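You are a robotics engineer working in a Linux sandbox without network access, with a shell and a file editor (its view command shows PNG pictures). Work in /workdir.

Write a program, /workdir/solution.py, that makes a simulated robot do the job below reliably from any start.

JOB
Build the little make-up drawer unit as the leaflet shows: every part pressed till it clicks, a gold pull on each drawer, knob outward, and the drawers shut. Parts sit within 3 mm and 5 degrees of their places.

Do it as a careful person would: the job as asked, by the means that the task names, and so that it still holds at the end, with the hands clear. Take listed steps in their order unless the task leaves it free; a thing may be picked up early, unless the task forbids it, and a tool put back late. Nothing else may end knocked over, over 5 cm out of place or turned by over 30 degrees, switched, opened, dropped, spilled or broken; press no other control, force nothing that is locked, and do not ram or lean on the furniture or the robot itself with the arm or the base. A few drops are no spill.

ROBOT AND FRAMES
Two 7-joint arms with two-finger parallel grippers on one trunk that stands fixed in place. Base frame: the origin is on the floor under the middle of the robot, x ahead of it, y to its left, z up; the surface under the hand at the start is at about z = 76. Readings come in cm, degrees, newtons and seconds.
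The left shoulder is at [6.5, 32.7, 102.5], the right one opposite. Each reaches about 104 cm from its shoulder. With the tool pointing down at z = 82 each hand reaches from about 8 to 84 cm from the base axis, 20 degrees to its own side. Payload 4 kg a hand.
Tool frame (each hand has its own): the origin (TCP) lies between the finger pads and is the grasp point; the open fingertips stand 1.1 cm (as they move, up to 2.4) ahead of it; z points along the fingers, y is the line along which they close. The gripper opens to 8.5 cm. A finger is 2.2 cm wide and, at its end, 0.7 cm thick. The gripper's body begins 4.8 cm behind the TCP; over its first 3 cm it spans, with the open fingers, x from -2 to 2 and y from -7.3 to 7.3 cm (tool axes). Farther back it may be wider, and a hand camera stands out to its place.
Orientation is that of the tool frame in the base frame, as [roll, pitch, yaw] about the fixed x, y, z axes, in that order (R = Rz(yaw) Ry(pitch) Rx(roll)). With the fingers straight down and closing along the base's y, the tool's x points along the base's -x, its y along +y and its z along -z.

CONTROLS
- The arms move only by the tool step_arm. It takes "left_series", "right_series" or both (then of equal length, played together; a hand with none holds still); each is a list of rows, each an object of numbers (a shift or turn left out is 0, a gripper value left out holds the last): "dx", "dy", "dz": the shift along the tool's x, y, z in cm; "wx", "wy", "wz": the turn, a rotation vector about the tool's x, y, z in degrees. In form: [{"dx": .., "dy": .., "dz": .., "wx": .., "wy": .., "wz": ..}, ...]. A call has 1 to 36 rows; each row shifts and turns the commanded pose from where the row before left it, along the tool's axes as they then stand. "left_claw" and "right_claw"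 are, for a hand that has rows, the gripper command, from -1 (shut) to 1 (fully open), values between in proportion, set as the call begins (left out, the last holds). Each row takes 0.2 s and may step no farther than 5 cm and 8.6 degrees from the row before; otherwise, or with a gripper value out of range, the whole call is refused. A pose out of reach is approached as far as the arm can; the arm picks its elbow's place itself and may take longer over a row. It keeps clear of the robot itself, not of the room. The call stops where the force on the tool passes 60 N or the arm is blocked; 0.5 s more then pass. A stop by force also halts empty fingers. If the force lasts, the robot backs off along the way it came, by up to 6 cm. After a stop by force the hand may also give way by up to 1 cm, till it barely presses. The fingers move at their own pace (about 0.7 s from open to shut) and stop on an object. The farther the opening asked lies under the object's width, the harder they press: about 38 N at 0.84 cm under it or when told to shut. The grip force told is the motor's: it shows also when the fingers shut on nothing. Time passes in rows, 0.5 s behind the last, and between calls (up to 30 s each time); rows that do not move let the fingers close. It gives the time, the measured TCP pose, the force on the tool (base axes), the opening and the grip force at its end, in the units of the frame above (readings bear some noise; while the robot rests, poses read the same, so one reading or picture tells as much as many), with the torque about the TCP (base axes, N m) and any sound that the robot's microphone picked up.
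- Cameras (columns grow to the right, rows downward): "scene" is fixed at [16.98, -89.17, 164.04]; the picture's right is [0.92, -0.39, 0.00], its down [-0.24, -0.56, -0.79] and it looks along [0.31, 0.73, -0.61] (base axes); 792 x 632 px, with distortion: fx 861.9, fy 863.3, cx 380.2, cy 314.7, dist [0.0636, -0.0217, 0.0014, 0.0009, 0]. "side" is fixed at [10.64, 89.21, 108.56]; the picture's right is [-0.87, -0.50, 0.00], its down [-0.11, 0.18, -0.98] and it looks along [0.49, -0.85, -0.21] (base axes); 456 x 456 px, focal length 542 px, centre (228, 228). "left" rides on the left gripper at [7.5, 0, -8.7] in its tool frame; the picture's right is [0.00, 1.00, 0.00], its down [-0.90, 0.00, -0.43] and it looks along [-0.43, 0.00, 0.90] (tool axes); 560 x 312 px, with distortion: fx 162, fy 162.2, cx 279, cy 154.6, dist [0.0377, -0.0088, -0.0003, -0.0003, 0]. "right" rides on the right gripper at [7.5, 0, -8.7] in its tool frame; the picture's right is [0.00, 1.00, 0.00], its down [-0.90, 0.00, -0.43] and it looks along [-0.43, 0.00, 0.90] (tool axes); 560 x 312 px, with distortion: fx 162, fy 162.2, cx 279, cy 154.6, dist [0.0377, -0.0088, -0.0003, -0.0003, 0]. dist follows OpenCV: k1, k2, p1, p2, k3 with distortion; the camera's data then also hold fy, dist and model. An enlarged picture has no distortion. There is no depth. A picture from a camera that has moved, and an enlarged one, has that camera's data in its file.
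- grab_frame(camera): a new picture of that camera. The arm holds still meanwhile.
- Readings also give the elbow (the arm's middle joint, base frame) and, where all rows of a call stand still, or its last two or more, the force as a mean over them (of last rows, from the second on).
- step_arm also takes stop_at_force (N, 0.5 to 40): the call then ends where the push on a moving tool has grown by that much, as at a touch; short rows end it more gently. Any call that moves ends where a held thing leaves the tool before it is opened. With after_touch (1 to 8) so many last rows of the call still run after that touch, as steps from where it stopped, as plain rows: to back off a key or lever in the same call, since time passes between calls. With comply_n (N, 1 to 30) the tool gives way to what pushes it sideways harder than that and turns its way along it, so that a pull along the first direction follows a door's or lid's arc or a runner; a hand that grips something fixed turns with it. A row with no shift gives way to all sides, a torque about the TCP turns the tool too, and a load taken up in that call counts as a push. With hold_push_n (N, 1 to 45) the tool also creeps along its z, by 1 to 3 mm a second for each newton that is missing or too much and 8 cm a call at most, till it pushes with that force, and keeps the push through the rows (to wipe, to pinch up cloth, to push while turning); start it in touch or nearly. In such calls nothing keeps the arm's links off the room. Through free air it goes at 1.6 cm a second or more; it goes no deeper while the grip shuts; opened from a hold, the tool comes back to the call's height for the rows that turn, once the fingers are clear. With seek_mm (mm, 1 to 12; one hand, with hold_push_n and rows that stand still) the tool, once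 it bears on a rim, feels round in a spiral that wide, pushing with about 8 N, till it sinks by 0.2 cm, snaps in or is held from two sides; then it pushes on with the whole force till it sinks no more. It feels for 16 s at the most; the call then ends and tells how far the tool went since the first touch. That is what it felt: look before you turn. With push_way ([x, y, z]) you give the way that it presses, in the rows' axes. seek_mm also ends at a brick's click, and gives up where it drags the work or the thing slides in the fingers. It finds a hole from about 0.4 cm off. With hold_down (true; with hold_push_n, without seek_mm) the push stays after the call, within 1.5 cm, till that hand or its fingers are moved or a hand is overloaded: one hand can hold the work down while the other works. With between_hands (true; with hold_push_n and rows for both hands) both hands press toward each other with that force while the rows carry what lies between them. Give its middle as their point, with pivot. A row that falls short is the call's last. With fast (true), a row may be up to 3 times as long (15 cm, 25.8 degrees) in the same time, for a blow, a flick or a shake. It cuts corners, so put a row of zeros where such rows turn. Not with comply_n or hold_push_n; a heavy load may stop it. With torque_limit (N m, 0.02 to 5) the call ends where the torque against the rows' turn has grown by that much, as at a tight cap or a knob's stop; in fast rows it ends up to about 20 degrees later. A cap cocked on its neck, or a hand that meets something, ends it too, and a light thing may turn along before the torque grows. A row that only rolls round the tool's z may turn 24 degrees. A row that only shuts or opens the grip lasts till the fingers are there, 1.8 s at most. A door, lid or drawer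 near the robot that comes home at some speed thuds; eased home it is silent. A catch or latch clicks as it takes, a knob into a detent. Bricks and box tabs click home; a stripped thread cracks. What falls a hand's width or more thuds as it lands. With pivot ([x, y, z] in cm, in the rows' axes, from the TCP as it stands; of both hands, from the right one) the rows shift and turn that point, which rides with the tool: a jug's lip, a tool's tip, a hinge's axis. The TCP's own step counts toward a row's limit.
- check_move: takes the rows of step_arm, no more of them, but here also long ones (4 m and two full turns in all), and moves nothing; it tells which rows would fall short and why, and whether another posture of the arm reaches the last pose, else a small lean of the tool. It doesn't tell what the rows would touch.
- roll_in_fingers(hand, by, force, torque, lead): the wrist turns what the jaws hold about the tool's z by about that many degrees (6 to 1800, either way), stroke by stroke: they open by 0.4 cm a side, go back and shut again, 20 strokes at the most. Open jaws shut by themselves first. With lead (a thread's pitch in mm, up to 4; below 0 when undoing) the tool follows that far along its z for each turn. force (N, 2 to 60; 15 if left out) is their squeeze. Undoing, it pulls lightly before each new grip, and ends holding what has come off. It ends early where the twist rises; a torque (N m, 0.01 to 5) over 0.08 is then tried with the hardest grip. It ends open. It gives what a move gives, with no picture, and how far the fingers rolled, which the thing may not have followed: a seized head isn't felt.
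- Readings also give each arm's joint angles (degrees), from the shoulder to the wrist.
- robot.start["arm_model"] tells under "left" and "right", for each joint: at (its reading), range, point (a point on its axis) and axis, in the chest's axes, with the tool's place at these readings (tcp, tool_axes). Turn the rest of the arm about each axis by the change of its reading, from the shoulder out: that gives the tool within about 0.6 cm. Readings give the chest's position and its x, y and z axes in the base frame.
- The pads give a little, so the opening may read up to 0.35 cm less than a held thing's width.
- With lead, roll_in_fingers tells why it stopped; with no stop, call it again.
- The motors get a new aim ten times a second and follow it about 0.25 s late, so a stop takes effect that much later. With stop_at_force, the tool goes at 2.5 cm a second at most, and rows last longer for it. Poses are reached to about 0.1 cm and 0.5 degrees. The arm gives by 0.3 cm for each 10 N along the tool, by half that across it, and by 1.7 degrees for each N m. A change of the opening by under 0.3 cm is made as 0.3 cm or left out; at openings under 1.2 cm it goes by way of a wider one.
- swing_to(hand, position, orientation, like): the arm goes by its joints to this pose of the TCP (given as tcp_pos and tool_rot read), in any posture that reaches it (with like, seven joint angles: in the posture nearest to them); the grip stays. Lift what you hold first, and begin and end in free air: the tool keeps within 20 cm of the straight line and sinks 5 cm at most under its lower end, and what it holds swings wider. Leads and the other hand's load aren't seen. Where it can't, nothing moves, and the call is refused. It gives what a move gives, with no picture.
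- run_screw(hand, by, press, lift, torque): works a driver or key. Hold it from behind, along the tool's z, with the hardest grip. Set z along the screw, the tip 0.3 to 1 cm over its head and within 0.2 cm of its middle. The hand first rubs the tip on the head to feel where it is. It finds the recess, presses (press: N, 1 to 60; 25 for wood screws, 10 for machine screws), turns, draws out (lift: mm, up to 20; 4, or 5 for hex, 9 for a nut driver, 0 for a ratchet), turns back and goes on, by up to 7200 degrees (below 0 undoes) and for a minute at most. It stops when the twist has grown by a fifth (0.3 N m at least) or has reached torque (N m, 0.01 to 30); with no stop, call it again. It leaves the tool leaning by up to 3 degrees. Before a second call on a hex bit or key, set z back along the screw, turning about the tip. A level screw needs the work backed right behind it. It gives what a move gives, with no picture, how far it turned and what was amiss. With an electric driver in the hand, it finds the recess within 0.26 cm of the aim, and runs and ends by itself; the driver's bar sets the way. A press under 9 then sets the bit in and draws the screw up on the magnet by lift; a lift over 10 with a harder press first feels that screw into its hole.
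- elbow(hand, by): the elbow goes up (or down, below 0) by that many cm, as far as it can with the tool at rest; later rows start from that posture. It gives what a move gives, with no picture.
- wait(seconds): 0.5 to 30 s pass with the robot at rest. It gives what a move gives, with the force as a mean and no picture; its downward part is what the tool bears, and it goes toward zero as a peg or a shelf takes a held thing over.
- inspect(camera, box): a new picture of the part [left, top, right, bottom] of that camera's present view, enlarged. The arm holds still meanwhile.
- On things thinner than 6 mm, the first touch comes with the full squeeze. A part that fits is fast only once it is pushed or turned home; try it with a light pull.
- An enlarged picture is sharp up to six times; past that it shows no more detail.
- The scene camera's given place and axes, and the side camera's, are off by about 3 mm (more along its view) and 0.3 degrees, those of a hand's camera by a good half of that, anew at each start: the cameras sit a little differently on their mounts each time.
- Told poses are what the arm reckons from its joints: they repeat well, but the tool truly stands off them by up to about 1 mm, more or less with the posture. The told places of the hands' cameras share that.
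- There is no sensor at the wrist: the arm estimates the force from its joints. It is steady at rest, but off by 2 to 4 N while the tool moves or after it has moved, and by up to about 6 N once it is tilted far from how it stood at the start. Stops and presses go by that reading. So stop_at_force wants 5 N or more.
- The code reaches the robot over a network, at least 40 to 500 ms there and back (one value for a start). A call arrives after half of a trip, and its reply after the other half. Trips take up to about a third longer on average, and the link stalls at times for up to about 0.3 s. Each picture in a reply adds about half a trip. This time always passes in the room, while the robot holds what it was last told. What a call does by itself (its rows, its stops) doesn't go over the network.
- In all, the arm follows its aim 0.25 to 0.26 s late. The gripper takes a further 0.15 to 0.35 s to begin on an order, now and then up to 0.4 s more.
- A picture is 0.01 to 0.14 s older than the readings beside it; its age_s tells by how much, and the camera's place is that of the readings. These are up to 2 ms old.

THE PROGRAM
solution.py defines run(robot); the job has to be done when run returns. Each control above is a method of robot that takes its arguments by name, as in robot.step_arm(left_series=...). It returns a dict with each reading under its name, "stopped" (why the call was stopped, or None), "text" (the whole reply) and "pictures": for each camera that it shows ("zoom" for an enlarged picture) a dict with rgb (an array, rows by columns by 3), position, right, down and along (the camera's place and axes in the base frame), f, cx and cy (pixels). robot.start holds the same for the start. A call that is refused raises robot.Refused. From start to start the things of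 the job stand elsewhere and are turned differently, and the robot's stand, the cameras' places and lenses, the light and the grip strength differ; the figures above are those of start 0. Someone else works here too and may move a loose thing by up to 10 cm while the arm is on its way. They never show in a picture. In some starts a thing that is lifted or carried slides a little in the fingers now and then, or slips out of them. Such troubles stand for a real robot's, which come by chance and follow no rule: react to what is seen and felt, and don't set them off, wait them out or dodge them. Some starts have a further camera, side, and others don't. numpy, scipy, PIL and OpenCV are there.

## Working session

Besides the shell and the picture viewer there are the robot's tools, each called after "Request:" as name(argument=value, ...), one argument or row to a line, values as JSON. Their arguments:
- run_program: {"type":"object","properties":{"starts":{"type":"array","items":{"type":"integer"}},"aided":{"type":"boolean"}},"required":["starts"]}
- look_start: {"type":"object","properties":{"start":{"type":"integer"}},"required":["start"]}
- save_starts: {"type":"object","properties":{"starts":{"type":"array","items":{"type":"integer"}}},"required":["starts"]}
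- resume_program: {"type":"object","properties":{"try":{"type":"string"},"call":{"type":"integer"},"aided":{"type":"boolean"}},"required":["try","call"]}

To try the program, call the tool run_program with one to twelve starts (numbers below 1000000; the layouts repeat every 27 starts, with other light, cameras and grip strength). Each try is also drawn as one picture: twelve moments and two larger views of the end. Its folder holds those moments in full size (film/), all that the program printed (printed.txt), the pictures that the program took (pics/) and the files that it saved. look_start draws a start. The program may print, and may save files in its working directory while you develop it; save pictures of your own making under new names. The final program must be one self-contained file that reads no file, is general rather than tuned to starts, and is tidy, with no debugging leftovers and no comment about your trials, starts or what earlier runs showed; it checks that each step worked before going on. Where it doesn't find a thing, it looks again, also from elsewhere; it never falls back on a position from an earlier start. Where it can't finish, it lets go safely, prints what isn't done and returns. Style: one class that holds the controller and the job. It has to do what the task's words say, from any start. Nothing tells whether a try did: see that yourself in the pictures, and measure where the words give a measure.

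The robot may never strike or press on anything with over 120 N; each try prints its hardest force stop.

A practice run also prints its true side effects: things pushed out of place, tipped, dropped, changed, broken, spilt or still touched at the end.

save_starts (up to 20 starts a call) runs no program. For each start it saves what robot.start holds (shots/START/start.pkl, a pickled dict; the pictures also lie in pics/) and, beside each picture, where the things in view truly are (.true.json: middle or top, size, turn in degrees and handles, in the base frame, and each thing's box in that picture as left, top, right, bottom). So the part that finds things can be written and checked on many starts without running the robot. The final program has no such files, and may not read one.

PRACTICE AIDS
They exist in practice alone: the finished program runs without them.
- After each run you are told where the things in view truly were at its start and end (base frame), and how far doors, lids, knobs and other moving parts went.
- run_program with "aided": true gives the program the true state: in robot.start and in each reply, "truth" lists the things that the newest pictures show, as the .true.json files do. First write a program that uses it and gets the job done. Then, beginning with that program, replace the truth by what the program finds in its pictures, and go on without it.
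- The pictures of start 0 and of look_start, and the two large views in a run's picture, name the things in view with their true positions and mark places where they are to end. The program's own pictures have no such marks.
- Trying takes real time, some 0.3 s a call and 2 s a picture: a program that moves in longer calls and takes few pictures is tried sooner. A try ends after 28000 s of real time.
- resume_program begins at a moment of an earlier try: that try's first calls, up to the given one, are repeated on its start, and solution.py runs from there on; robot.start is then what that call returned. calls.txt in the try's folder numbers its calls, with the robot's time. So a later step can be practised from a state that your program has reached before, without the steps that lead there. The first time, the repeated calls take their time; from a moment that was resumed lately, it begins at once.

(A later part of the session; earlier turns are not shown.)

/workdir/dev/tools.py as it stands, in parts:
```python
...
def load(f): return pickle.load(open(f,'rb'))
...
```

View /workdir/runs/035_start110/film.png

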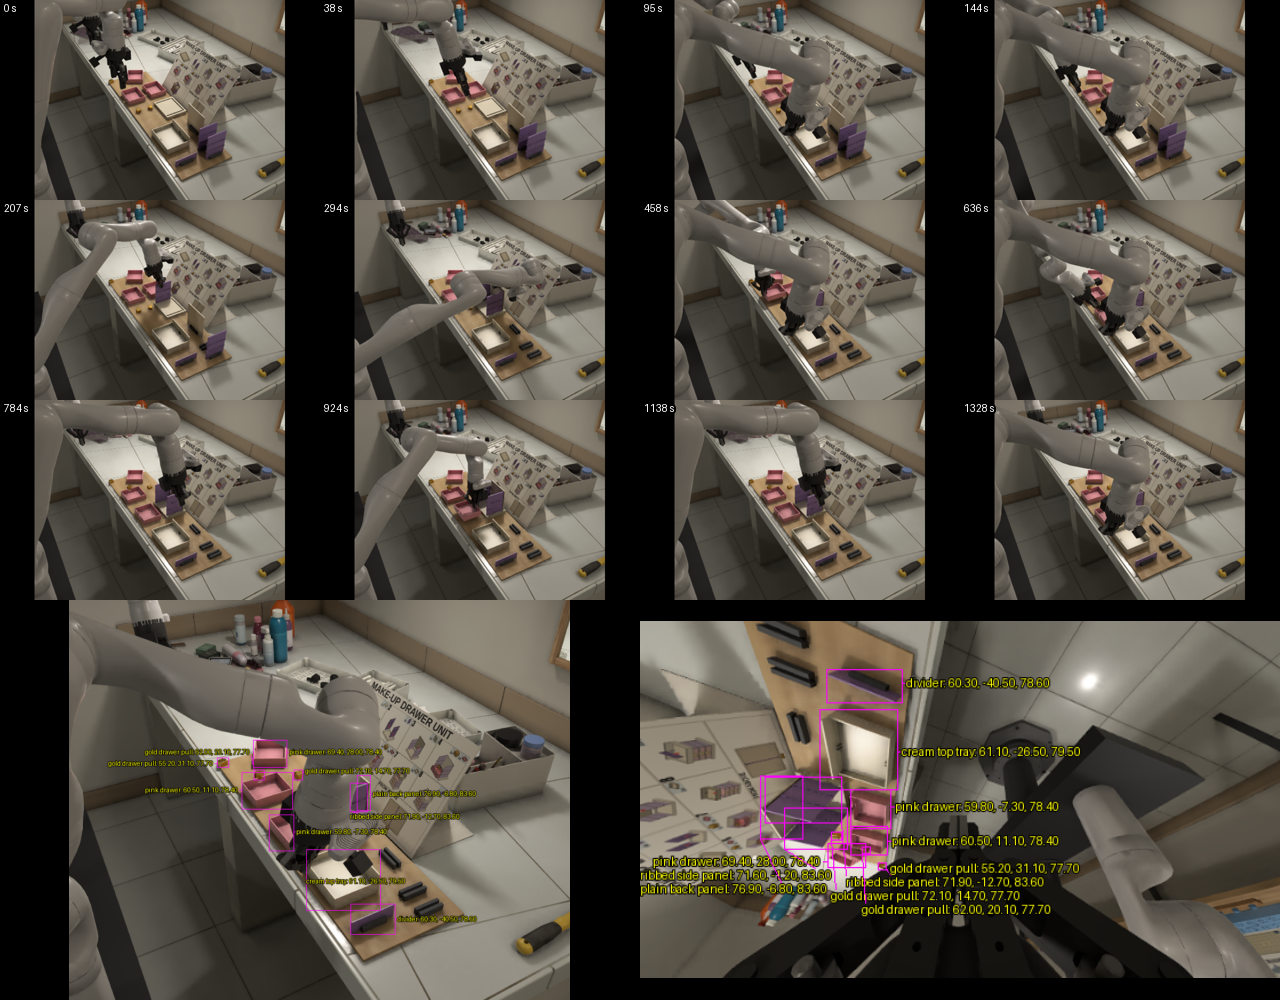

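```bash
cd /workdir && cat dev/tools.py; python3 - <<'E'
import pickle,glob
prev=None
for f in sorted(glob.glob('runs/035_start110/v*.pkl')):
    d=pickle.load(open(f,'rb')); T=d['truth'] or []
    s=[(t['name'][-4:],[round(v,2) for v in t['centre']],round(t['yaw']),round(t['tilt'])) for t in T if 'pull' in t['name'] or 'pink' in t['name']]
    new=[x for x in s if not prev or x not in prev]
    prev=(prev or [])+s
    if new: print(f[-7:-4],d['hand'],new)
E
grep -nE "PLAN|SETBACK|MOUNTED|pressed" runs/035_start110/log.txt | cut -c1-120
```

```text
import sys; sys.path.insert(0,'/workdir/dev')
from base import *
def load(f): return pickle.load(open(f,'rb'))
def rectify(p, o, ux, uy, ext, res=0.015, grid=1.0):
    """plane image: columns along ux, rows along uy; ext=(u0,u1,v0,v1)"""
    u = np.arange(ext[0],ext[1],res); v = np.arange(ext[2],ext[3],res)
    U,V = np.meshgrid(u,v)
    X = np.array(o,float)+U[...,None]*np.array(ux,float)+V[...,None]*np.array(uy,float)
    q = project(p, X.reshape(-1,3)).reshape(*U.shape,2).astype(np.float32)
    im = cv2.remap(p['rgb'], q[...,0], q[...,1], cv2.INTER_CUBIC)
    return im,u,v
def gridded(im,u,v,grid=1.0):
    im=im.copy()
    for g in np.arange(np.ceil(u[0]/grid)*grid,u[-1],grid):
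        i=int(round((g-u[0])/(u[1]-u[0]))); im[::6,i]=(0,255,255); cv2.putText(im,'%g'%g,(i+2,12),0,0.4,(255,255,0))
    for g in np.arange(np.ceil(v[0]/grid)*grid,v[-1],grid):
        i=int(round((g-v[0])/(v[1]-v[0]))); im[i,::6]=(0,255,255); cv2.putText(im,'%g'%g,(2,i-2),0,0.4,(255,255,0))
    return im
def edges(prof,u,thr=1.5):
    from scipy.ndimage import gaussian_filter1d
    g=np.linalg.norm(gaussian_filter1d(prof.astype(float),1.2,axis=0,order=1),axis=-1)
    return [(round(float(u[i]),3),round(float(g[i]),1)) for i in range(1,len(g)-1) if g[i]>thr and g[i]>=g[i-1] and g[i]>g[i+1]]
def save(f,im): cv2.imwrite(f,im[...,::-1])

def src(*names):
    import glob
    g={}
    for f in sorted(glob.glob('/workdir/src/*.py')):
        if not names or f.split('/')[-1][0] in names: exec(compile(open(f).read(),f,'exec'),g)
    return g
def draw(g,view,items,k=2,im=None):
    im=cv2.resize(view.rgb,None,fx=k,fy=k,interpolation=cv2.INTER_CUBIC) if im is None else im
    for shape,pose,col in items:
        _,px,_=g['seen_edges'](view,shape,pose)
        for u in px: cv2.circle(im,tuple(int(v) for v in np.round(((u+.5)*k-.5)*8)),6,col,-1,cv2.LINE_AA,3)
    return im
def views(d,tag=None,g=None):
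    import glob,types
    out=[]
    for f in sorted(glob.glob(d+'/v[0-9]*.pkl')):
        v=load(f)
        if tag and not v['tag'].startswith(tag): continue
        if g is not None:
            w=g['view_of'](dict(rgb=v['rgb'],position=v['eye'],right=v['axes'][0],down=v['axes'][1],along=v['axes'][2],f=v['f'],cx=v['centre'][0],cy=v['centre'][1]))
            v={**vars(w),**v}
        v=types.SimpleNamespace(**v); v.file=f; out.append(v)
    return out
def sheet(ims,n,f='/workdir/view/a.png'):
    H=max(i.shape[0] for i in ims); W=max(i.shape[1] for i in ims)
    ims=[np.pad(i,((0,H-i.shape[0]),(0,W-i.shape[1]),(0,0))) for i in ims]
    ims+= [ims[0]*0]*(-len(ims)%n)
    save(f,np.vstack([np.hstack(ims[i:i+n]) for i in range(0,len(ims),n)]))
def things(s):
    import json,glob
    th={}
    for f in sorted(glob.glob(f'/workdir/shots/{s%27}/pics/*.true.json')):
        for t in json.load(open(f))['things']: th[(t['name'],tuple(t['centre']))]=t
    return list(th.values())
000 left [('awer', [60.1, 10.5, 78.4], -90, 0), ('awer', [72.9, 10.5, 78.4], -90, 0), ('awer', [69.4, 28.0, 78.4], -117, 0), ('pull', [55.2, 31.1, 77.7], 12, 0), ('pull', [63.8, -2.1, 77.7], 68, 0), ('pull', [57.3, -1.7, 77.7], 136, 0)]
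031 right [('pull', [57.3, -1.6, 77.7], 136, 0)]
039 right [('awer', [69.4, 28.0, 78.4], -118, 0)]
065 left [('awer', [72.6, 11.2, 80.5], 0, 0)]
066 left [('awer', [72.6, 11.1, 78.4], 0, 0)]
067 left [('pull', [62.0, 20.1, 79.3], 45, 1)]
068 left [('pull', [62.0, 20.1, 77.7], 46, 0)]
069 left [('pull', [77.1, 21.7, 79.3], 90, 2)]
070 left [('pull', [77.2, 21.7, 77.7], 90, 0)]
071 left [('pull', [62.1, -0.9, 79.6], 45, 1)]
072 left [('pull', [62.2, -0.9, 77.7], 45, 0)]
073 left [('awer', [60.5, 11.0, 80.6], -180, 0)]
074 left [('awer', [60.5, 11.1, 78.4], -180, 0)]
075 left [('pull', [76.9, 21.8, 79.5], 1, 1)]
076 left [('awer', [60.5, 11.2, 78.4], -180, 0), ('pull', [77.1, 21.8, 77.7], 1, 0)]
077 left [('awer', [60.7, 0.5, 80.5], 0, 0)]
078 left [('awer', [60.7, 0.5, 78.4], 0, 0)]
079 left [('pull', [60.6, -4.5, 82.3], 0, 0)]
083 left [('pull', [60.7, -4.8, 81.9], 0, 3)]
087 left [('awer', [60.7, 0.4, 82.0], 0, 0), ('pull', [60.8, -4.8, 82.8], 0, 3)]
088 left [('awer', [60.9, 0.4, 78.4], 0, 0), ('pull', [60.9, -4.8, 79.2], 0, 0)]
090 left [('awer', [59.9, -6.8, 80.7], -90, 1), ('pull', [54.7, -6.8, 81.5], -88, 1)]
091 left [('awer', [60.0, -6.8, 78.4], -90, 0), ('pull', [54.8, -6.8, 79.2], -88, 0)]
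092 left [('awer', [60.0, -6.7, 78.4], -90, 0), ('pull', [54.5, -6.9, 80.9], -90, 1)]
096 left [('pull', [55.7, -6.7, 82.5], -91, 1)]
100 left [('pull', [59.3, -6.6, 84.2], -91, 2)]
102 right [('pull', [59.3, -6.7, 84.2], -91, 2)]
104 left [('pull', [72.4, 11.0, 84.4], 180, 2)]
105 left [('pull', [72.1, 14.7, 77.7], -166, 180)]
127 right [('awer', [60.0, -6.5, 80.6], 90, 0)]
128 left [('awer', [60.1, -6.5, 78.4], 90, 0)]
136 right [('awer', [60.0, -6.5, 80.7], -90, 0)]
137 left [('awer', [60.2, -5.6, 78.4], -90, 0)]
180 right [('awer', [59.7, -7.3, 80.8], 92, 0)]
181 left [('awer', [59.8, -7.3, 78.4], 92, 0)]
84:PLAN side 1 right 1.36 0.9 [  -1.86   -0.     12.54 -178.46    0.    -23.49]
124:pressed [-3.7 -1.7 16.4] True
126:MOUNTED side 1 [-0.06  0.05  0.04 -0.15 -0.24 -0.15]
131:PLAN side 2 right 0.27 0.9 [  -0.36   -0.     12.54 -178.46    0.    -23.49]
169:pressed [-5.  -3.  18.6] True
171:MOUNTED side 2 [-0.13  0.01  0.    0.15 -0.13 -0.18]
176:PLAN back right 8.29 0.9 [ -0.    -0.06  12.38 -97.52  97.52  45.48]
217:pressed [-4.3 -2.7 22.5] True
219:MOUNTED back [ 0.05  0.37 -0.02  0.99 -0.05  0.49]
234:PLAN drawer 1 left 0.28 0.9 [  -4.55    0.36    3.39  119.27 -119.27   15.7 ]
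247:PLAN pull 2 left 0.22 0.9 [  0.     0.     1.83 127.28 127.28  -0.  ]
260:PLAN pull 1 left 1.32 0.9 [  -0.3     0.      2.05   -0.   -165.     -0.  ]
273:PLAN pull 1 left 1.3 0.9 [  -0.3     0.      2.05   -0.   -165.     -0.  ]
286:PLAN drawer 3 left 0.0 0.9 [   0.     -5.25    3.38 -180.      0.      0.  ]
299:PLAN pull 1 left 0.78 0.9 [   0.      0.55    2.06  119.27 -119.27   15.7 ]
313:PLAN drawer 1 left 0.28 0.9 [  -4.55    0.36    3.39  119.27 -119.27   15.7 ]
326:PLAN pull 1 left 5.39 0.9 [  0.36  -0.     2.09 173.87  -0.   -46.59]
364:pressed [-2.6  1.8 24.7] False
376:pressed [-4.2  1.3 28.8] False
378:MOUNTED pull 1 [-0.29 -0.23  0.13 -0.61 -0.16 -0.2 ]
383:PLAN drawer 1 left 0.35 0.9 [ -0.36   5.25   3.39   0.   165.     0.  ]
396:PLAN drawer 1 left 1.03 0.9 [  -7.31   -0.      3.9  -171.67    0.    -54.13]
437:SETBACK the drawer is not where it was
483:PLAN drawer 1 left 0.99 0.9 [  -7.31   -0.      3.9  -171.67    0.    -54.13]
489:SETBACK the fingers missed the drawer
510:PLAN drawer 1 right 0.9 0.9 [   4.55   -0.      3.38 -127.28  127.28    0.  ]
525:PLAN drawer 1 left 1.54 0.9 [  -7.31   -0.      3.9  -171.67    0.    -54.13]
532:SETBACK the fingers missed the drawer
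552:PLAN drawer 1 right 0.9 0.9 [   4.55   -0.      3.38 -127.28  127.28    0.  ]
567:PLAN drawer 1 left 1.54 0.9 [  -7.31   -0.      3.9  -171.67    0.    -54.13]
572:SETBACK the drawer is not where it was
592:PLAN drawer 1 left 1.01 0.9 [  -7.31   -0.      3.9  -171.67    0.    -54.13]
598:SETBACK the fingers missed the drawer
618:PLAN drawer 1 left 1.0 0.9 [  -7.31   -0.      3.9  -171.67    0.    -54.13]
624:SETBACK the fingers missed the drawer
644:PLAN drawer 1 left 1.0 0.9 [  -7.31   -0.      3.9  -171.67    0.    -54.13]
650:SETBACK the fingers missed the drawer
670:PLAN drawer 1 left 1.0 0.9 [  -7.31   -0.      3.9  -171.67    0.    -54.13]
676:SETBACK the fingers missed the drawer
696:PLAN drawer 1 left 1.0 0.9 [  -7.31   -0.      3.9  -171.67    0.    -54.13]
702:SETBACK the fingers missed the drawer
722:PLAN drawer 1 right 0.8 0.9 [   4.55   -0.      3.38 -127.28  127.28    0.  ]
737:PLAN drawer 1 left 1.53 0.9 [  -7.31   -0.      3.9  -171.67    0.    -54.13]
744:SETBACK the fingers missed the drawer
```

```bash
cd /workdir && sed -n 168,310p runs/035_start125/log.txt | grep -v "view" | cut -c1-200 | sed -E 's/ F=.*q=\[[^]]*\]//' | head -90; python3 - <<'E'
import pickle,glob
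prev=[]
for f in sorted(glob.glob('runs/035_start125/v*.pkl'))[:90]:
    d=pickle.load(open(f,'rb')); T=d['truth'] or []
    s=[(t['name'][-10:],[round(v,2) for v in t['centre']],round(t['yaw']),round(t['tilt'])) for t in T if 'back' in t['name'] or 'tray' in t['name']]
    new=[x for x in s if x not in prev]
    prev+=s
    if new: print(f[-7:-4],d['hand'],new)
E
```

```text
  #123 r t=267.9 n=3  p=[65.32, -17.51, 90.26] r=[180.0, -0.2, 0.3]  ['heard: snap']
pressed [-3.2 -0.3 15.4] True
  #124 r t=269.5 n=4  p=[65.36, -17.55, 90.27] r=[180.0, -0.1, 0.3]  
MOUNTED side 2 [-0.1  -0.01  0.02  0.29 -0.1  -0.34]
  #125 r t=271.5 n=4 {'right_claw': -0.6235294117647059} p=[65.36, -17.55, 90.28] r=[180.0, -0.1, 0.3]  
  #126 r t=273.3 n=5  p=[65.35, -17.53, 94.81] r=[180.0, -0.1, 0.3]  
measure plinth 1 [-0.07 -0.02  0.02  0.18  0.   -0.35] 0.6709286
PLAN back right 1.97 0.9 [  -0.     -0.48   12.62 -116.4  -116.4   -20.53]
  #128 r t=278.9 n=18 {'right_claw': -0.45882352941176474} p=[69.58, -33.58, 93.92] r=[-179.9, -19.8, 90.3]  
measure back 1 [ 0.02  0.14 -0.01 -0.08 -1.22 -0.21] 0.83908045
  #130 r t=282.4 n=7 {'stop_at_force': 12} p=[69.29, -31.88, 89.7] r=[178.7, -19.6, 90.7]  
  #131 r t=284.9 n=5 {'right_claw': -1.0} p=[69.29, -31.86, 89.7] r=[178.7, -19.6, 90.7]  
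  #132 r t=286.7 n=5  p=[69.22, -31.84, 92.27] r=[178.7, -19.6, 90.8]  
  #133 r t=288.9 n=8  p=[72.13, -26.82, 94.84] r=[169.7, -19.3, 93.3] stopped in row 6 (right hand): the held thing left the tool; the command
SETBACK the back slipped out of the fingers
  #134 r t=290.7 n=4 {'right_claw': -0.6235294117647059} p=[72.12, -26.78, 94.87] r=[169.7, -19.3, 93.3]  
  #135 r t=292.5 n=5  p=[71.4, -28.34, 98.99] r=[169.7, -19.3, 93.3]  
  #136 r t=299.4 n=25 {'right_claw': -1.0} p=[37.74, -50.21, 106.06] r=[-172.7, 18.8, -68.3]  
  #137 r t=303.8 n=16  p=[52.56, -22.09, 108.07] r=[179.8, -14.9, 0.2]  
  #139 r t=307.4 n=10  p=[52.67, -43.07, 108.05] r=[179.8, -14.9, 0.4]  
  #141 r t=312.2 n=16 {'right_claw': -1.0} p=[37.78, -50.22, 106.05] r=[-172.9, 18.9, -68.5]  
  #142 l t=316.6 n=16  p=[52.46, -2.19, 107.98] r=[-179.9, -15.1, 0.3]  
  #144 l t=320.2 n=10  p=[52.42, 18.85, 108.01] r=[-179.9, -14.8, 0.3]  
measure plinth 4 [-0.09 -0.11  0.25 -0.04  0.    0.53] 0.42545125
  #146 l t=337.5 n=16 {'left_claw': -1.0} p=[37.39, 25.72, 106.08] r=[172.9, 18.7, 69.0]  
  #147 r t=341.8 n=16  p=[62.99, -33.97, 98.93] r=[179.8, -15.0, 0.0]  
  #149 r t=345.0 n=8  p=[68.97, -22.0, 98.86] r=[179.8, -15.0, 0.0]  
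examined back [ 75.92 -28.3   77.14  -1.6   24.43   7.35] [ 75.88 -27.87  76.45   1.81  29.74   6.99] 0.48119092
  #151 r t=349.9 n=8  p=[59.42, -34.4, 98.92] r=[179.8, -15.0, 0.0]  
  #153 r t=353.1 n=8  p=[65.39, -22.38, 98.87] r=[179.8, -15.0, 0.0]  
examined back [  65.62  -29.41   79.89 -105.59   -4.67 -130.71] [  64.22  -30.25   79.79 -116.22  -11.54 -122.98] 0.25609675
  #155 r t=356.9 n=9  p=[57.44, -37.58, 99.15] r=[179.8, -15.1, 0.0]  
  #157 r t=360.0 n=8  p=[63.42, -25.55, 99.15] r=[179.8, -15.0, 0.0]  
examined back [ 69.48 -31.53  77.02  -0.    -0.     0.34] [ 69.75 -31.17  77.55  -2.34   1.33   1.04] 0.24123167
  #159 r t=363.7 n=9  p=[50.49, -15.18, 108.0] r=[179.9, -15.0, 0.4]  
  #161 r t=367.4 n=10  p=[50.63, -36.18, 108.09] r=[179.9, -15.0, 0.4]  
  #163 r t=372.2 n=16 {'right_claw': -1.0} p=[37.78, -50.28, 106.08] r=[-172.8, 18.8, -68.3]  
  #164 l t=376.6 n=16  p=[50.46, 4.74, 107.96] r=[180.0, -14.7, 0.4]  
  #166 l t=380.4 n=10  p=[50.35, 25.79, 107.94] r=[180.0, -14.8, 0.4]  
measure plinth 4 [ 0.02  0.06  0.05  0.03 -0.03 -0.45] 0.4903046
lost tray
  #168 l t=388.7 n=16 {'left_claw': -1.0} p=[37.42, 25.7, 106.01] r=[173.1, 18.8, 69.0]  
  #169 r t=393.1 n=16  p=[52.37, -35.04, 98.93] r=[-179.8, -15.1, 0.0]  
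  #171 r t=396.5 n=8  p=[46.35, -23.08, 98.94] r=[-179.8, -15.1, 0.0]  
examined tray [ 58.4  -29.    77.02   0.     0.    87.  ] [ 59.5  -29.05  76.81   0.13  -0.18 -94.63] 0.7004048
  #173 r t=408.5 n=11  p=[68.98, -33.93, 98.88] r=[-179.8, -15.1, 0.0]  
  #175 r t=411.7 n=8  p=[62.96, -21.93, 98.85] r=[-179.8, -15.1, 0.0]  
examined back [ 75.68 -28.2   77.58  -1.49  31.75   7.9 ] [ 75.97 -27.84  75.92   1.9   30.34   6.87] 0.504168
  #177 r t=416.7 n=7  p=[65.11, -33.31, 100.75] r=[-179.8, -15.1, 0.0]  
  #179 r t=419.9 n=8  p=[59.11, -21.29, 100.75] r=[-179.8, -15.1, 0.0]  
examined back [ 66.32 -30.29  82.79 -28.32  65.29  16.02] [ 65.76 -29.45  83.51 -25.09  65.47  16.05] 0.08625837
  #181 r t=423.6 n=9  p=[63.4, -37.65, 99.13] r=[-180.0, -15.1, 0.0]  
  #183 r t=426.7 n=8  p=[57.45, -25.67, 99.2] r=[-180.0, -15.1, 0.0]  
examined back [ 69.48 -31.53  77.02  -0.    -0.     0.34] [ 69.34 -31.45  77.78  -0.45   0.79  -0.01] 0.16556317
  #185 r t=430.3 n=8  p=[48.61, -29.26, 108.06] r=[-180.0, -15.1, 0.0]  
  #187 r t=433.9 n=10  p=[48.73, -50.3, 108.05] r=[180.0, -15.1, 0.2]  
  #189 r t=438.8 n=16 {'right_claw': -1.0} p=[37.74, -50.36, 106.1] r=[-173.0, 18.6, -68.6]  
  #190 l t=443.1 n=16  p=[48.46, -9.2, 108.0] r=[-180.0, -14.9, 0.4]  
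  #192 l t=446.8 n=10  p=[48.44, 11.77, 107.99] r=[-180.0, -14.9, 0.3]  
measure plinth 4 [-0.11 -0.12  0.13 -0.01  0.   -0.68] 0.40500546
lost plinth
lost tray
  #194 l t=453.8 n=11  p=[53.24, -14.02, 98.88] r=[180.0, -15.0, 0.0]  
  #196 l t=456.8 n=7  p=[63.26, -9.99, 98.85] r=[180.0, -15.0, 0.0]  
examined plinth [ 67.3  -11.93  77.23  -0.05  -0.18  -0.63] [ 67.39 -12.01  76.87  -0.22  -0.    -0.28] 0.613713
  #198 l t=463.0 n=16 {'left_claw': -1.0} p=[37.33, 25.66, 105.98] r=[172.9, 18.9, 69.0]  
  #199 l t=467.1 n=0  p=[37.35, 25.73, 105.98] r=[173.0, 18.7, 69.0]  
  #200 r t=471.5 n=16  p=[42.16, -31.11, 98.95] r=[180.0, -15.0, 0.1]  
  #202 r t=474.4 n=7  p=[52.13, -27.1, 98.96] r=[180.0, -15.0, 0.1]  
examined tray [ 56.2  -29.    77.02   0.     0.   -90.  ] [ 55.67 -28.76  76.95   0.45  -0.85 -94.52] 0.32437733
  #204 r t=478.5 n=7  p=[42.7, -27.55, 98.94] r=[180.0, -15.0, 0.1]  
  #206 r t=481.6 n=7  p=[52.71, -23.59, 98.92] r=[180.0, -15.0, 0.0]  
examined tray [ 56.8  -25.4   77.02   0.     0.     9.  ] [ 56.55 -25.33  77.23  -2.02   3.59   8.61] 0.21064487
  #208 r t=487.5 n=16 {'right_claw': -1.0} p=[37.65, -50.34, 106.12] r=[-172.9, 18.6, -68.6]  
  #209 l t=491.9 n=16  p=[40.65, 32.79, 98.9] r=[179.9, -15.1, 0.1]  
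  #211 l t=494.9 n=7  p=[50.59, 36.83, 98.86] r=[179.9, -15.1, 0.1]  
examined tray [54.6  34.8  77.02  0.    0.   81.  ] [54.03 34.91 77.06 -2.56 -0.05 75.86] 0.052935876
  #213 l t=500.5 n=14  p=[60.89, -0.25, 98.88] r=[179.9, -15.1, 0.1]  
  #215 l t=503.5 n=7  p=[70.94, 3.78, 98.84] r=[179.9, -15.1, 0.1]  
examined tray [78.    1.8  77.02  0.    0.    0.  ] [79.23  2.16 76.64  0.57  1.37 -0.04] 0.1962808
  #217 l t=518.7 n=16 {'left_claw': -1.0} p=[37.28, 25.75, 106.04] r=[173.0, 18.7, 69.0]  
  #218 r t=523.1 n=16  p=[60.91, -29.46, 98.98] r=[179.7, -14.9, -0.1]  
  #220 r t=526.2 n=7  p=[70.89, -25.46, 98.94] r=[179.9, -15.0, 0.0]  
examined back [ 76.52 -27.78  76.03  -2.33  30.85   7.71] [ 75.95 -27.84  76.39   2.24  30.28   8.51] 0.47282964
  #222 r t=531.1 n=9  p=[55.39, -31.05, 98.92] r=[179.8, -15.0, 0.0]  
  #224 r t=534.1 n=7  p=[65.34, -27.04, 98.95] r=[179.8, -15.0, 0.0]  
examined back [  63.63  -29.11   79.87 -105.78    1.66 -140.39] [ 63.52 -29.55  78.74  94.27  15.82 150.68] 0.48212144
  #226 r t=537.3 n=7  p=[55.38, -33.71, 99.19] r=[179.8, -15.0, 0.0]  
  #228 r t=540.4 n=7  p=[65.4, -29.7, 99.16] r=[179.8, -14.9, 0.0]  
examined back [ 69.48 -31.53  77.02  -0.    -0.     0.34] [ 69.55 -31.15  77.27   0.63   1.22   1.25] 0.18975633
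000 left [('back panel', [69.3, -31.5, 83.0], -90, 1), ('m top tray', [59.3, -29.1, 79.5], 175, 0)]
039 right [('m top tray', [59.4, -29.1, 79.5], 175, 0)]
049 right [('back panel', [69.4, -31.5, 83.0], -90, 1)]
051 right [('back panel', [69.6, -28.9, 79.9], -86, 67)]
```

View /workdir/runs/035_start125/film.png

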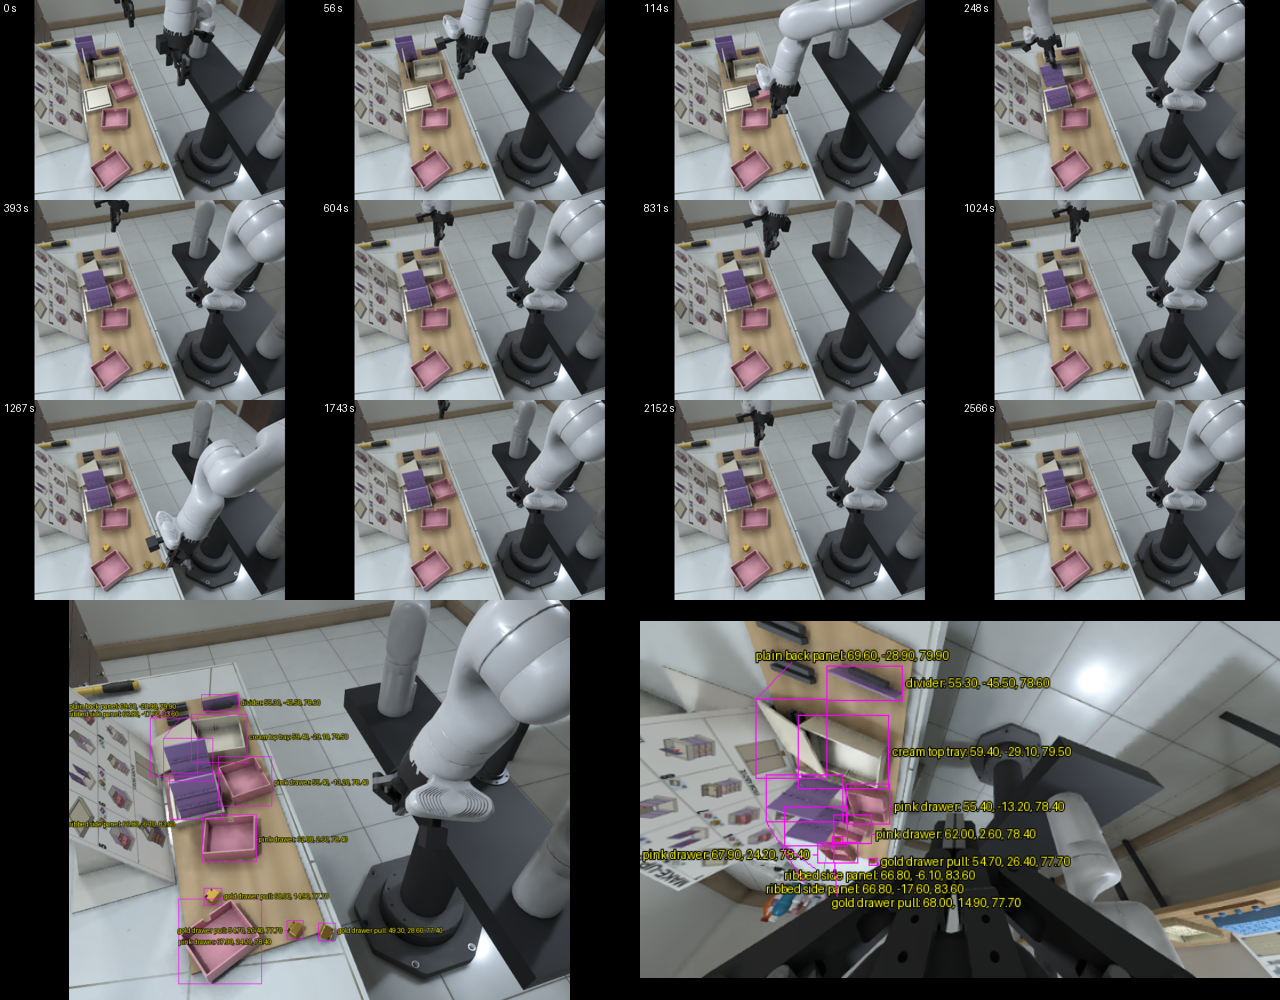

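```bash
cd /workdir && cat src/c_find.py src/b_vision.py
```

```text
# ---------------------------------------------------------------- finding parts from above

CELL = 0.2
PLAN = np.dstack(np.meshgrid(np.arange(36, 90, CELL), np.arange(-62, 62, CELL), indexing='ij'))
RIM_HEIGHTS = {'plinth': 1.6, 'tray': 3.2, 'drawer': 3.0}


def laid_flat(view, z):
    """A view's tones as they lie on the level plane at z, and which cells of that plane the view takes in."""
    pixels = project(view, np.dstack([PLAN, np.full(PLAN.shape[:2], z)])).astype(np.float32)
    return (cv2.remap(view.tones, pixels, None, cv2.INTER_LINEAR, borderMode=cv2.BORDER_REPLICATE),
            ((pixels > 3) & (pixels < view.size - 4)).all(-1))


def overhead(views, z, feature):
    """The mean of a feature of the tones on the plane at z; the view from most nearly above counts most."""
    total = weight = 0
    for view in views:
        tones, inside = laid_flat(view, z)
        share = inside / np.sum((PLAN - view.eye[:2]) ** 2 + 15 ** 2, -1) ** 2
        total, weight = total + share * feature(tones), weight + share
    return total / np.maximum(weight, 1e-20)


def woodenness(tones):
    redness, yellowness = tones[..., 1], tones[..., 2]
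    return (yellowness > 0.22) & (redness > 0.05) & (redness < 1.1 * yellowness)


def goldenness(tones):
    return tones[..., 2] - 0.5 * np.abs(tones[..., 1] - 0.2)


def edge_field(tones):
    """Edges as complex numbers: their length (0 to 1) tells the contrast, their angle twice the normal's."""
    slopes = cv2.Sobel(tones, cv2.CV_32F, 0, 1, scale=1 / 8) + 1j * cv2.Sobel(tones, cv2.CV_32F, 1, 0, scale=1 / 8)
    field = np.sum(slopes ** 2, -1)
    return field / (np.abs(field) + 0.025 ** 2)


def peaks(scores, apart, count):
    """The cells of the highest local maxima."""
    cells = np.argwhere(scores == ndimage.maximum_filter(scores, int(2 * apart / CELL)))
    return [tuple(cell) for cell in cells[np.argsort(-scores[tuple(cells.T)])[:count]]]


def find_board(views, z):
    """The pose of the board's outline that takes in the most wood."""
    wood, best = overhead(views, z, woodenness).astype(np.float32), (-1, None)
    for yaw in range(-10, 11):
        kernel = np.zeros((241, 451), np.float32)
        corners = carry(turn(z=yaw), SHAPES['board'].corners)[:, 1::-1] / CELL + (225, 120)
        cv2.fillConvexPoly(kernel, cv2.convexHull(np.rint(corners).astype(np.int32)), 1)
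        scores = cv2.filter2D(wood, -1, kernel, borderType=cv2.BORDER_CONSTANT)
        best = max(best, (scores.max(), shift(*PLAN[peaks(scores, 5, 1)[0]], z) @ turn(z=yaw)), key=first_of)
    return best[1]


def find_rims(views, kind, z):
    """Poses, up to half a turn, at which the rim of a kind of part lies best on edges in the views."""
    shape = SHAPES[kind]
    on_rim = np.abs(shape.points[:, 2] - RIM_HEIGHTS[kind]) + np.abs(shape.tangents[:, 2]) < 0.01
    field = overhead(views, z + RIM_HEIGHTS[kind], edge_field)
    field = ndimage.gaussian_filter(field, 0.15 / CELL).astype(np.complex64)
    yaws, scores = np.arange(-90, 90, 3), []
    for yaw in yaws:
        cells = np.rint(carry(turn(z=yaw), shape.points[on_rim])[:, :2] / CELL).astype(int) + 50
        along = carry(turn(z=yaw), shape.tangents[on_rim])
        kernel = np.zeros((101, 101), np.complex64)
        np.add.at(kernel, tuple(cells.T), -(along[:, 0] + 1j * along[:, 1]) ** 2)
        scores.append(sum(cv2.filter2D(part(field), -1, part(kernel)) for part in (np.real, np.imag)))
    best = np.argmax(scores, 0)
    return [shift(*PLAN[cell], z) @ turn(z=yaws[best[cell]]) for cell in peaks(np.max(scores, 0), 3, 14)]


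def find_gold(views, z):
    """The places of the most golden spots. A pull may glare in one view, so the best view counts most."""
    maps = [ndimage.gaussian_filter(goldenness(tones) * inside, 0.6 / CELL)
            for tones, inside in (laid_flat(view, z + 0.8) for view in views)]
    scores = np.max(maps, 0) + ndimage.gaussian_filter(overhead(views, z + 0.8, goldenness), 0.6 / CELL) / 2
    return [shift(*PLAN[cell], z + 0.8) for cell in peaks(scores, 1.6, 14)]


def notch_contrast(views, pose):
    """How much the middle of a drawer's front wall stands out from the wall on either side of it."""
    across, total = np.linspace(-2, 2, 41), 0.0
    flanks = np.abs(across) > 0.95
    for view, z in itertools.product(views, (3.0, 2.6, 2.2, 1.8)):
        pixels = project(view, carry(pose, [(-4.55, y, z) for y in across])).astype(np.float32)
        tones = cv2.remap(view.tones, pixels[None], None, cv2.INTER_LINEAR, borderMode=cv2.BORDER_REPLICATE)[0]
        slope, mean = np.polyfit(across[flanks], tones[flanks], 1)
        unevenness = np.linalg.norm(tones - mean - np.outer(across, slope), axis=1)
        middle, beside = unevenness[np.abs(across) < 0.7].mean(), unevenness[flanks].mean()
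        total += max(0, middle - 2 * beside) / (middle + 0.03)
    return total / len(views)


def way_out(spot, board):
    """The way from the board's inner part to a spot, in the board's frame."""
    place, inner = carry(inverse(board), place_of(spot))[:2], SHAPES['board'].bounds[:2, 1] - 1.5
    return np.append(place - np.clip(place, -inner, inner), 0)


def resting_poses(spot, board):
    """The ways in which a pull may lie at a spot: on any face, on the board, on the table or tipped between them."""
    (x, y, _), outward = carry(inverse(board), place_of(spot)), way_out(spot, board)
    out = np.linalg.norm(outward)
    grounds = ([shift(x, y)] * int(out < 2.2) + [shift(x, y, -0.9)] * int(out > 2.0)
               + [shift(x, y, -0.25) @ turn(*30 * np.cross((0, 0, 1), unit(outward)))] * int(0.8 < out < 3.2))
    faces = [(0.8, np.eye(4), 360), (1.2, turn(x=90), 360), (1.075, turn(y=90), 180), (1.075, turn(y=-90), 180)]
    return [shift(z=height) @ board @ ground @ turn(z=yaw) @ face
            for ground in grounds for height, face, circle in faces for yaw in range(0, circle, 20)]


# ---------------------------------------------------------------- finding fallen parts

# Redness and yellowness, less those of the board's wood.
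PAINTS = {'wood': (0, 0), 'grey': (-0.18, -0.27), 'cream': (-0.11, -0.17), 'pink': (0.12, -0.2),
          'purple': (0.05, -0.44)}
PAINTED = {'side': 'purple', 'divider': 'purple', 'drawer': 'pink', 'tray': 'cream', 'back': 'cream', 'plinth': 'cream'}


def leaning_poses(x, y):
    """The ways in which the back panel may stand or lean after it has dropped on its way leftward to a place."""
    ways = itertools.product(range(-4, 3, 2), range(-10, 3, 4), (-8, 0, 8), range(-40, 31, 14))
    return [shift(x + dx, y + dy, BOARD_HEIGHT - 0.2) @ turn(z=yaw) @ turn(y=tilt) for dx, dy, yaw, tilt in ways]


def paint_rays(view, paint, poses):
    """Rays through a view: their eyes, ways, and depths to the known things; and their votes, which are
    1 where they show the paint and no known thing accounts for it, and -1 where they show another."""
    pixels = np.dstack(np.meshgrid(*(np.arange(1, size, 3) for size in view.size))).reshape(-1, 2)
    ways = unit(np.column_stack([(pixels - view.centre) / view.f, np.ones(len(pixels))]) @ view.axes)
    table = np.array([depths(view.eye, ways, shape_of(name).boxes, pose) for name, pose in poses.items()])
    kinds = np.array([kind_of(name) for name in poses])[table.argmin(0)]
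    tints = view.tones[pixels[:, 1], pixels[:, 0], 1:]
    tints = tints - np.median(tints[kinds == 'board'], 0)
    shown = np.linalg.norm(tints[:, None] - list(PAINTS.values()), axis=-1).argmin(1) == list(PAINTS).index(paint)
    accounted = np.isin(kinds, [kind for kind in PAINTED if PAINTED[kind] == paint] + ['leaflet'] * (paint != 'cream'))
    keep = np.isfinite(table.min(0))
    for blocker in view.blockers:
        keep &= np.isinf(depths(view.eye, ways, *blocker))
    return [a[keep] for a in (view.eye + 0 * ways, ways, table.min(0), np.where(shown, ~accounted, -1))]


def find_painted(views, kind, poses, last_seen):
    """The most upright pose in which a part's bounds cover the largest stray patch of its paint near a place."""
    bounds, draw = SHAPES[kind].bounds, np.random.default_rng(0)
    eyes, ways, limits, votes = map(np.concatenate, zip(*(paint_rays(view, PAINTED[kind], poses) for view in views)))
    spots = eyes + ways * (limits[:, None] - 1.5)
    patches = spots[(votes > 0) & (np.linalg.norm((spots - last_seen)[:, :2], axis=1) < 24)]
    if len(patches) < 50:
        return None
    sample, radius = draw.choice(patches, 500), np.linalg.norm(np.ptp(bounds, axis=1)) / 2
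    middle = sample[(np.linalg.norm(sample[:, None] - sample, axis=-1) < radius / 2).sum(1).argmax()]
    near = draw.permutation(np.flatnonzero((np.linalg.norm(spots - middle, axis=1) < radius + 6) & (votes != 0)))
    places = middle + draw.uniform((-3, -3, -2), (3, 3, 4), (1200, 3))
    turns = Rotation.random(1200, random_state=0)
    for step in np.geomspace(1.5, 0.08, 16):
        some, axes = near[:int(250 / step ** 0.8) + 400], turns.as_matrix()
        starts = eyes[some] @ axes - places[:, None] @ axes + bounds.mean(1)
        scores = (entries(starts, ways[some] @ axes, bounds[None]) < limits[some]) @ votes[some]
        parents = np.argsort(-scores)[np.arange(300) % int(3 + 30 * step)]
        change = draw.normal(0, step, (300, 6)) * (np.arange(300) > 30 * step + 3)[:, None]
        places, turns = places[parents] + change[:, :3], Rotation.from_rotvec(0.2 * change[:, 3:]) * turns[parents]
    size, alike = np.ptp(bounds, axis=1), Rotation.create_group('O')
    alike = alike[np.abs(np.abs(alike.apply(size)) - size).max(1) < 0.3]
    pose = min((turn(*rotvec) for rotvec in (turns[0] * alike).as_rotvec(degrees=True)), key=tilt_of)
    return shift(*places[0]) @ pose @ shift(*-bounds.mean(1))

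# ---------------------------------------------------------------- pictures

def view_of(picture, offset=0.0):
    """An enlarged picture, with its camera's place corrected by offset."""
    rgb = picture['rgb']
    red, green, blue = np.log(rgb.astype(np.float32) + 18).transpose(2, 0, 1)
    tones = np.dstack([(red + green + blue) / 3, 1.2 * (red - green), 0.9 * ((red + green) / 2 - blue)])
    return Record(rgb=rgb, tones=cv2.GaussianBlur(tones, (0, 0), 0.6), eye=np.array(picture['position']) + offset,
                  axes=np.array([picture['right'], picture['down'], picture['along']]), f=picture['f'],
                  centre=np.array([picture['cx'], picture['cy']]), size=np.array(rgb.shape[1::-1]), blockers=[])


def moved(view, change):
    return Record(**{**vars(view), 'eye': carry(change, view.eye), 'axes': view.axes @ change[:3, :3].T})


def project(view, points):
    local = (points - view.eye) @ view.axes.T
    return view.f * local[..., :2] / np.maximum(local[..., 2:], 0.1) + view.centre


def entries(starts, ways, boxes):
    """How far along its way each ray enters the first of the boxes; infinite if it misses them all."""
    ways = np.where(np.abs(ways) < 1e-9, 1e-9, ways)[..., None, :]
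    low, high = ((boxes[..., end] - starts[..., None, :]) / ways for end in (0, 1))
    enter, leave = np.minimum(low, high).max(-1), np.maximum(low, high).min(-1)
    return np.where((enter < leave) & (leave > 0), enter, np.inf).min(-1)


def depths(starts, ways, boxes, pose):
    return entries(carry(inverse(pose), starts), ways @ pose[:3, :3], boxes)


def seen_edges(view, shape, pose, others=()):
    """The points on a part's rounded edges that a view shows, with their pixels and their normals in the picture."""
    points = carry(pose, shape.points)
    first, second, tangents = (v @ pose[:3, :3].T for v in (*shape.normals, shape.tangents))
    to_eye = unit(view.eye - points)
    pixels = project(view, points)
    facing = np.sum(first * to_eye, 1), np.sum(second * to_eye, 1)
    keep = np.where(shape.convex, np.maximum(*facing), np.minimum(*facing)) > 0
    keep &= ((pixels > 3) & (pixels < view.size - 4)).all(1) & (np.abs(np.sum(tangents * to_eye, 1)) < 0.99)
    for boxes, where in [(shape.boxes, pose), *view.blockers, *others]:
        if keep.any():
            starts = (points + 0.01 * (first + second))[keep]
            keep[keep] = depths(starts, view.eye - starts, boxes, where) >= 1
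    across = unit(np.cross(tangents, to_eye))
    across *= np.sign(np.sum(across * (first + second), 1))[:, None]
    bulge = np.where((np.minimum(*facing) < 0)[:, None], across, unit(first + second))
    points = (points + shape.bevel[:, None] * (bulge - first - second))[keep]
    pixels = project(view, points)
    along = unit(project(view, points + 0.01 * tangents[keep]) - pixels)
    return points, pixels, along[:, ::-1] * (1, -1)


def edge_profiles(view, pixels, normals, reach):
    """Along each normal: how strong an edge lies at each whole pixel (0 to 1), and its exact offset."""
    offsets = np.arange(-reach - 3, reach + 4)
    sideways = np.linspace(-3, 3, 5)
    grid = (pixels[:, None, None] + normals[:, None, None] * offsets[:, None]
            + (normals[:, ::-1] * (1, -1))[:, None, None] * sideways[:, None, None]).astype(np.float32)
    grid = grid.reshape(-1, len(offsets), 2)
    strips = cv2.remap(view.tones, grid, None, cv2.INTER_LINEAR, borderMode=cv2.BORDER_REPLICATE)
    strips = strips.reshape(len(pixels), len(sideways), len(offsets), 3)
    slope = np.linalg.norm(ndimage.gaussian_filter1d(strips.mean(1), 0.7, axis=1, order=1), axis=-1)
    askew = np.linalg.norm(strips[:, 3:].mean(1) - strips[:, :2].mean(1), axis=-1) / 4.5
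    before, here, after = slope[:, 2:-4], slope[:, 3:-3], slope[:, 4:-2]
    contrast = np.maximum(here - 1.5 * askew[:, 3:-3] - 0.003, 0) * ((here >= before) & (here > after))
    bend = np.minimum(before - 2 * here + after, -1e-9)
    return contrast / (contrast + 0.02), offsets[3:-3] + np.clip(0.5 * (before - after) / bend, -0.5, 0.5)


def measure_edges(views, shape, pose, pivot, spread, others):
    """Edge profiles about the outline of a part, and how its motion in the pivot's frame shifts that outline."""
    found = []
    for view in views:
        points, pixels, normals = seen_edges(view, shape, pose, others)
        if len(points):
            axes = pivot[:3, :3].T[:, None]
            moves = np.concatenate([axes + 0 * points, np.radians(np.cross(axes, points - place_of(pivot)))])
            slopes = np.sum((project(view, points + 0.01 * moves) - pixels) * normals, -1).T / 0.01
            found.append((view, pixels, normals, slopes, view.f / np.linalg.norm(points - view.eye, axis=1)))
    if sum(len(f[1]) for f in found) < 12:
        return None
    slopes, scale = (np.concatenate([f[k] for f in found]) for k in (3, 4))
    sway = np.linalg.norm(slopes * spread, axis=1)
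    reach = int(np.clip(2.5 * np.percentile(sway, 90) + 5, 6, 120))
    strength, offsets = map(np.vstack, zip(*(edge_profiles(*f[:3], reach) for f in found)))
    return Record(slopes=slopes, strength=strength, offsets=offsets, reach=reach, scale=scale, sway=np.median(sway))


def search_motion(edges, spread, tries):
    """Motions within spread that bring the outline onto edges in the picture, best first, and their scores."""
    draw = np.random.default_rng(0)
    some = draw.permutation(len(edges.slopes))[:220]
    slopes, rows = edges.slopes[some].T, np.arange(len(some))
    motions = draw.uniform(-2, 2, (tries, 6)) * spread
    motions[0] = 0
    for width, kept in ((0.25, 60), (0.12, 20), (0.06, 8)):
        blur = max(1.0, width * edges.sway)
        taps = np.arange(-int(2.5 * blur), int(2.5 * blur) + 1)
        table = np.exp(ndimage.grey_dilation(np.log(edges.strength[some] + 1e-3),
                                             structure=-0.5 * (taps[None] / blur) ** 2))
        columns = np.clip(np.rint(motions @ slopes).astype(int) + edges.reach, 0, 2 * edges.reach)
        scores = table[rows, columns].mean(1) - 0.002 * np.sum((motions / np.maximum(spread, 1e-9)) ** 2, 1)
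        order = np.argsort(-scores)[:kept]
        best = motions[order]
        motions = np.vstack([best, np.repeat(best, tries // (2 * kept), 0)])
        motions[kept:] += draw.normal(0, width, (len(motions) - kept, 6)) * spread
    return best, scores[order]


def polish_motion(edges, motion, gone, spread, widths):
    """Least squares on the nearest edges; gone is the motion made before. Also gives the share of outline found."""
    rows = np.arange(len(edges.slopes))
    prior = np.diag(1 / np.maximum(spread, 1e-4) ** 2)
    for width in widths:
        misses = edges.offsets - (edges.slopes @ motion)[:, None]
        likely = edges.strength * np.exp(-0.5 * (misses / width) ** 2)
        pick = likely.argmax(1)
        weights = likely[rows, pick] / (0.06 * edges.scale + 1) ** 2
        normal = (edges.slopes.T * weights) @ edges.slopes + prior
        motion = motion + np.linalg.solve(normal, (edges.slopes.T * weights) @ misses[rows, pick]
                                          - prior @ (gone + motion))
    near = np.abs(misses) < np.maximum(1.0, 0.04 * edges.scale)[:, None]
    return motion, np.minimum((edges.strength * near).max(1) / 0.4, 1).mean()


def fit(views, shape, pose, spread, pivot=None, others=(), tries=2000):
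    """Fits a part to pictures. It may shift along and turn about the pivot's axes (its own, if none is given) by
    about twice the six numbers in spread. Gives the pose and the share of its outline that the pictures bear out."""
    spread = np.array(spread, float)
    hinge = np.eye(4) if pivot is None else inverse(pose) @ pivot
    gone, share = np.zeros(6), 0.0
    for stage, (span, widths) in enumerate(((1.0, (3, 2, 1.5)), (0.25, (2, 1.5, 1)), (0.0, (1.5, 1, 1, 0.8, 0.8)))):
        edges = measure_edges(views, shape, pose, pose @ hinge, span * spread, others)
        if edges is None:
            return pose, 0.0
        starts = search_motion(edges, span * spread, tries >> stage)[0][:3] if span and tries else [np.zeros(6)]
        motion, share = max((polish_motion(edges, m, gone, spread, widths) for m in starts), key=lambda m: m[1])
        pose = pose @ hinge @ shift(*motion[:3]) @ turn(*motion[3:]) @ inverse(hinge)
        gone += motion
    return pose, share
```

```bash
cd /workdir && for d in runs/0*_start*; do if [ -f $d/log.txt ]; then s=$(grep -oE "SETBACK the [a-z]+ slipped" $d/log.txt | awk '{print $3}' | tr '\n' ','); m=$(grep -c MOUNTED $d/log.txt); echo "${d##*/}:$m:$s"; fi; done | awk -F: '$2>0 || $3!=""' | tr '\n' ' '; echo; ls runs/027_start108; head -30 runs/027_start108/calls.txt
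```

```text
013_start0:4: 013_start21:5: 013_start4:3: 013_start9:6: 015_start0:8: 015_start1:8: 015_start12:8: 015_start16:4: 016_start10:8: 016_start11:7: 016_start16:8: 016_start2:7:divider, 016_start21:4:pull, 016_start3:5: 016_start4:0:side, 016_start5:8: 016_start6:8: 016_start7:4:pull, 016_start8:8:drawer, 016_start9:8: 017_start11:8: 017_start14:8: 017_start18:8: 017_start2:8: 017_start21:8: 017_start23:8: 017_start24:5:back,drawer, 017_start3:8: 017_start4:8:drawer, 017_start7:8:drawer, 018_start29:1:side, 018_start31:0:side, 018_start33:1: 018_start35:2: 019_start0:8: 019_start1:8: 019_start10:8: 019_start12:8:tray, 019_start13:8: 019_start15:8:side,drawer,pull, 019_start16:8: 019_start24:6:back,drawer, 019_start5:8: 019_start6:8:drawer, 019_start8:0:side, 019_start9:8: 020_start27:1: 020_start29:1: 020_start31:2: 020_start36:2: 020_start37:1: 023_start29:4:drawer, 023_start32:5:side, 023_start34:5: 023_start37:5: 023_start38:5: 023_start39:1:side, 023_start41:4: 024_start24:8: 024_start71:8: 024_start73:8: 024_start74:5:pull, 024_start76:2: 024_start79:8:side, 024_start8:8:side, 024_start80:8: 025_start56:2:side, 025_start57:8: 025_start59:2:side,side, 025_start63:3: 025_start66:2: 025_start74:2: 025_start75:2: 025_start76:2: 026_start56:8:pull, 026_start59:2:side, 026_start63:8: 026_start66:2: 026_start75:2: 026_start76:2: 030_start120:8: 030_start124:8:side,tray, 030_start125:8: 035_start110:4: 035_start120:8:divider, 035_start123:8: 035_start124:8:drawer, 035_start125:2:back, 035_start132:8: 035_start133:8: 035_start134:8: 
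calls.txt
film
film.png
pics
printed.txt
solution.py
1 9.2 s swing_to
2 16.2 s swing_to
3 18.8 s step_arm
4 20.9 s step_arm
5 21.0 s inspect
6 23.5 s step_arm
7 23.6 s inspect
8 25.6 s step_arm
9 25.7 s inspect
10 29.5 s step_arm
11 31.8 s step_arm
12 31.9 s inspect
13 34.4 s step_arm
14 34.4 s inspect
15 36.5 s step_arm
16 36.5 s inspect
17 38.8 s step_arm
18 38.9 s inspect
19 41.5 s step_arm
20 41.6 s inspect
21 45.0 s step_arm
22 48.4 s step_arm
23 48.5 s inspect
24 51.2 s step_arm
25 51.2 s inspect
26 53.8 s step_arm
27 53.9 s inspect
28 56.6 s step_arm
29 56.6 s inspect
30 60.5 s step_arm
```

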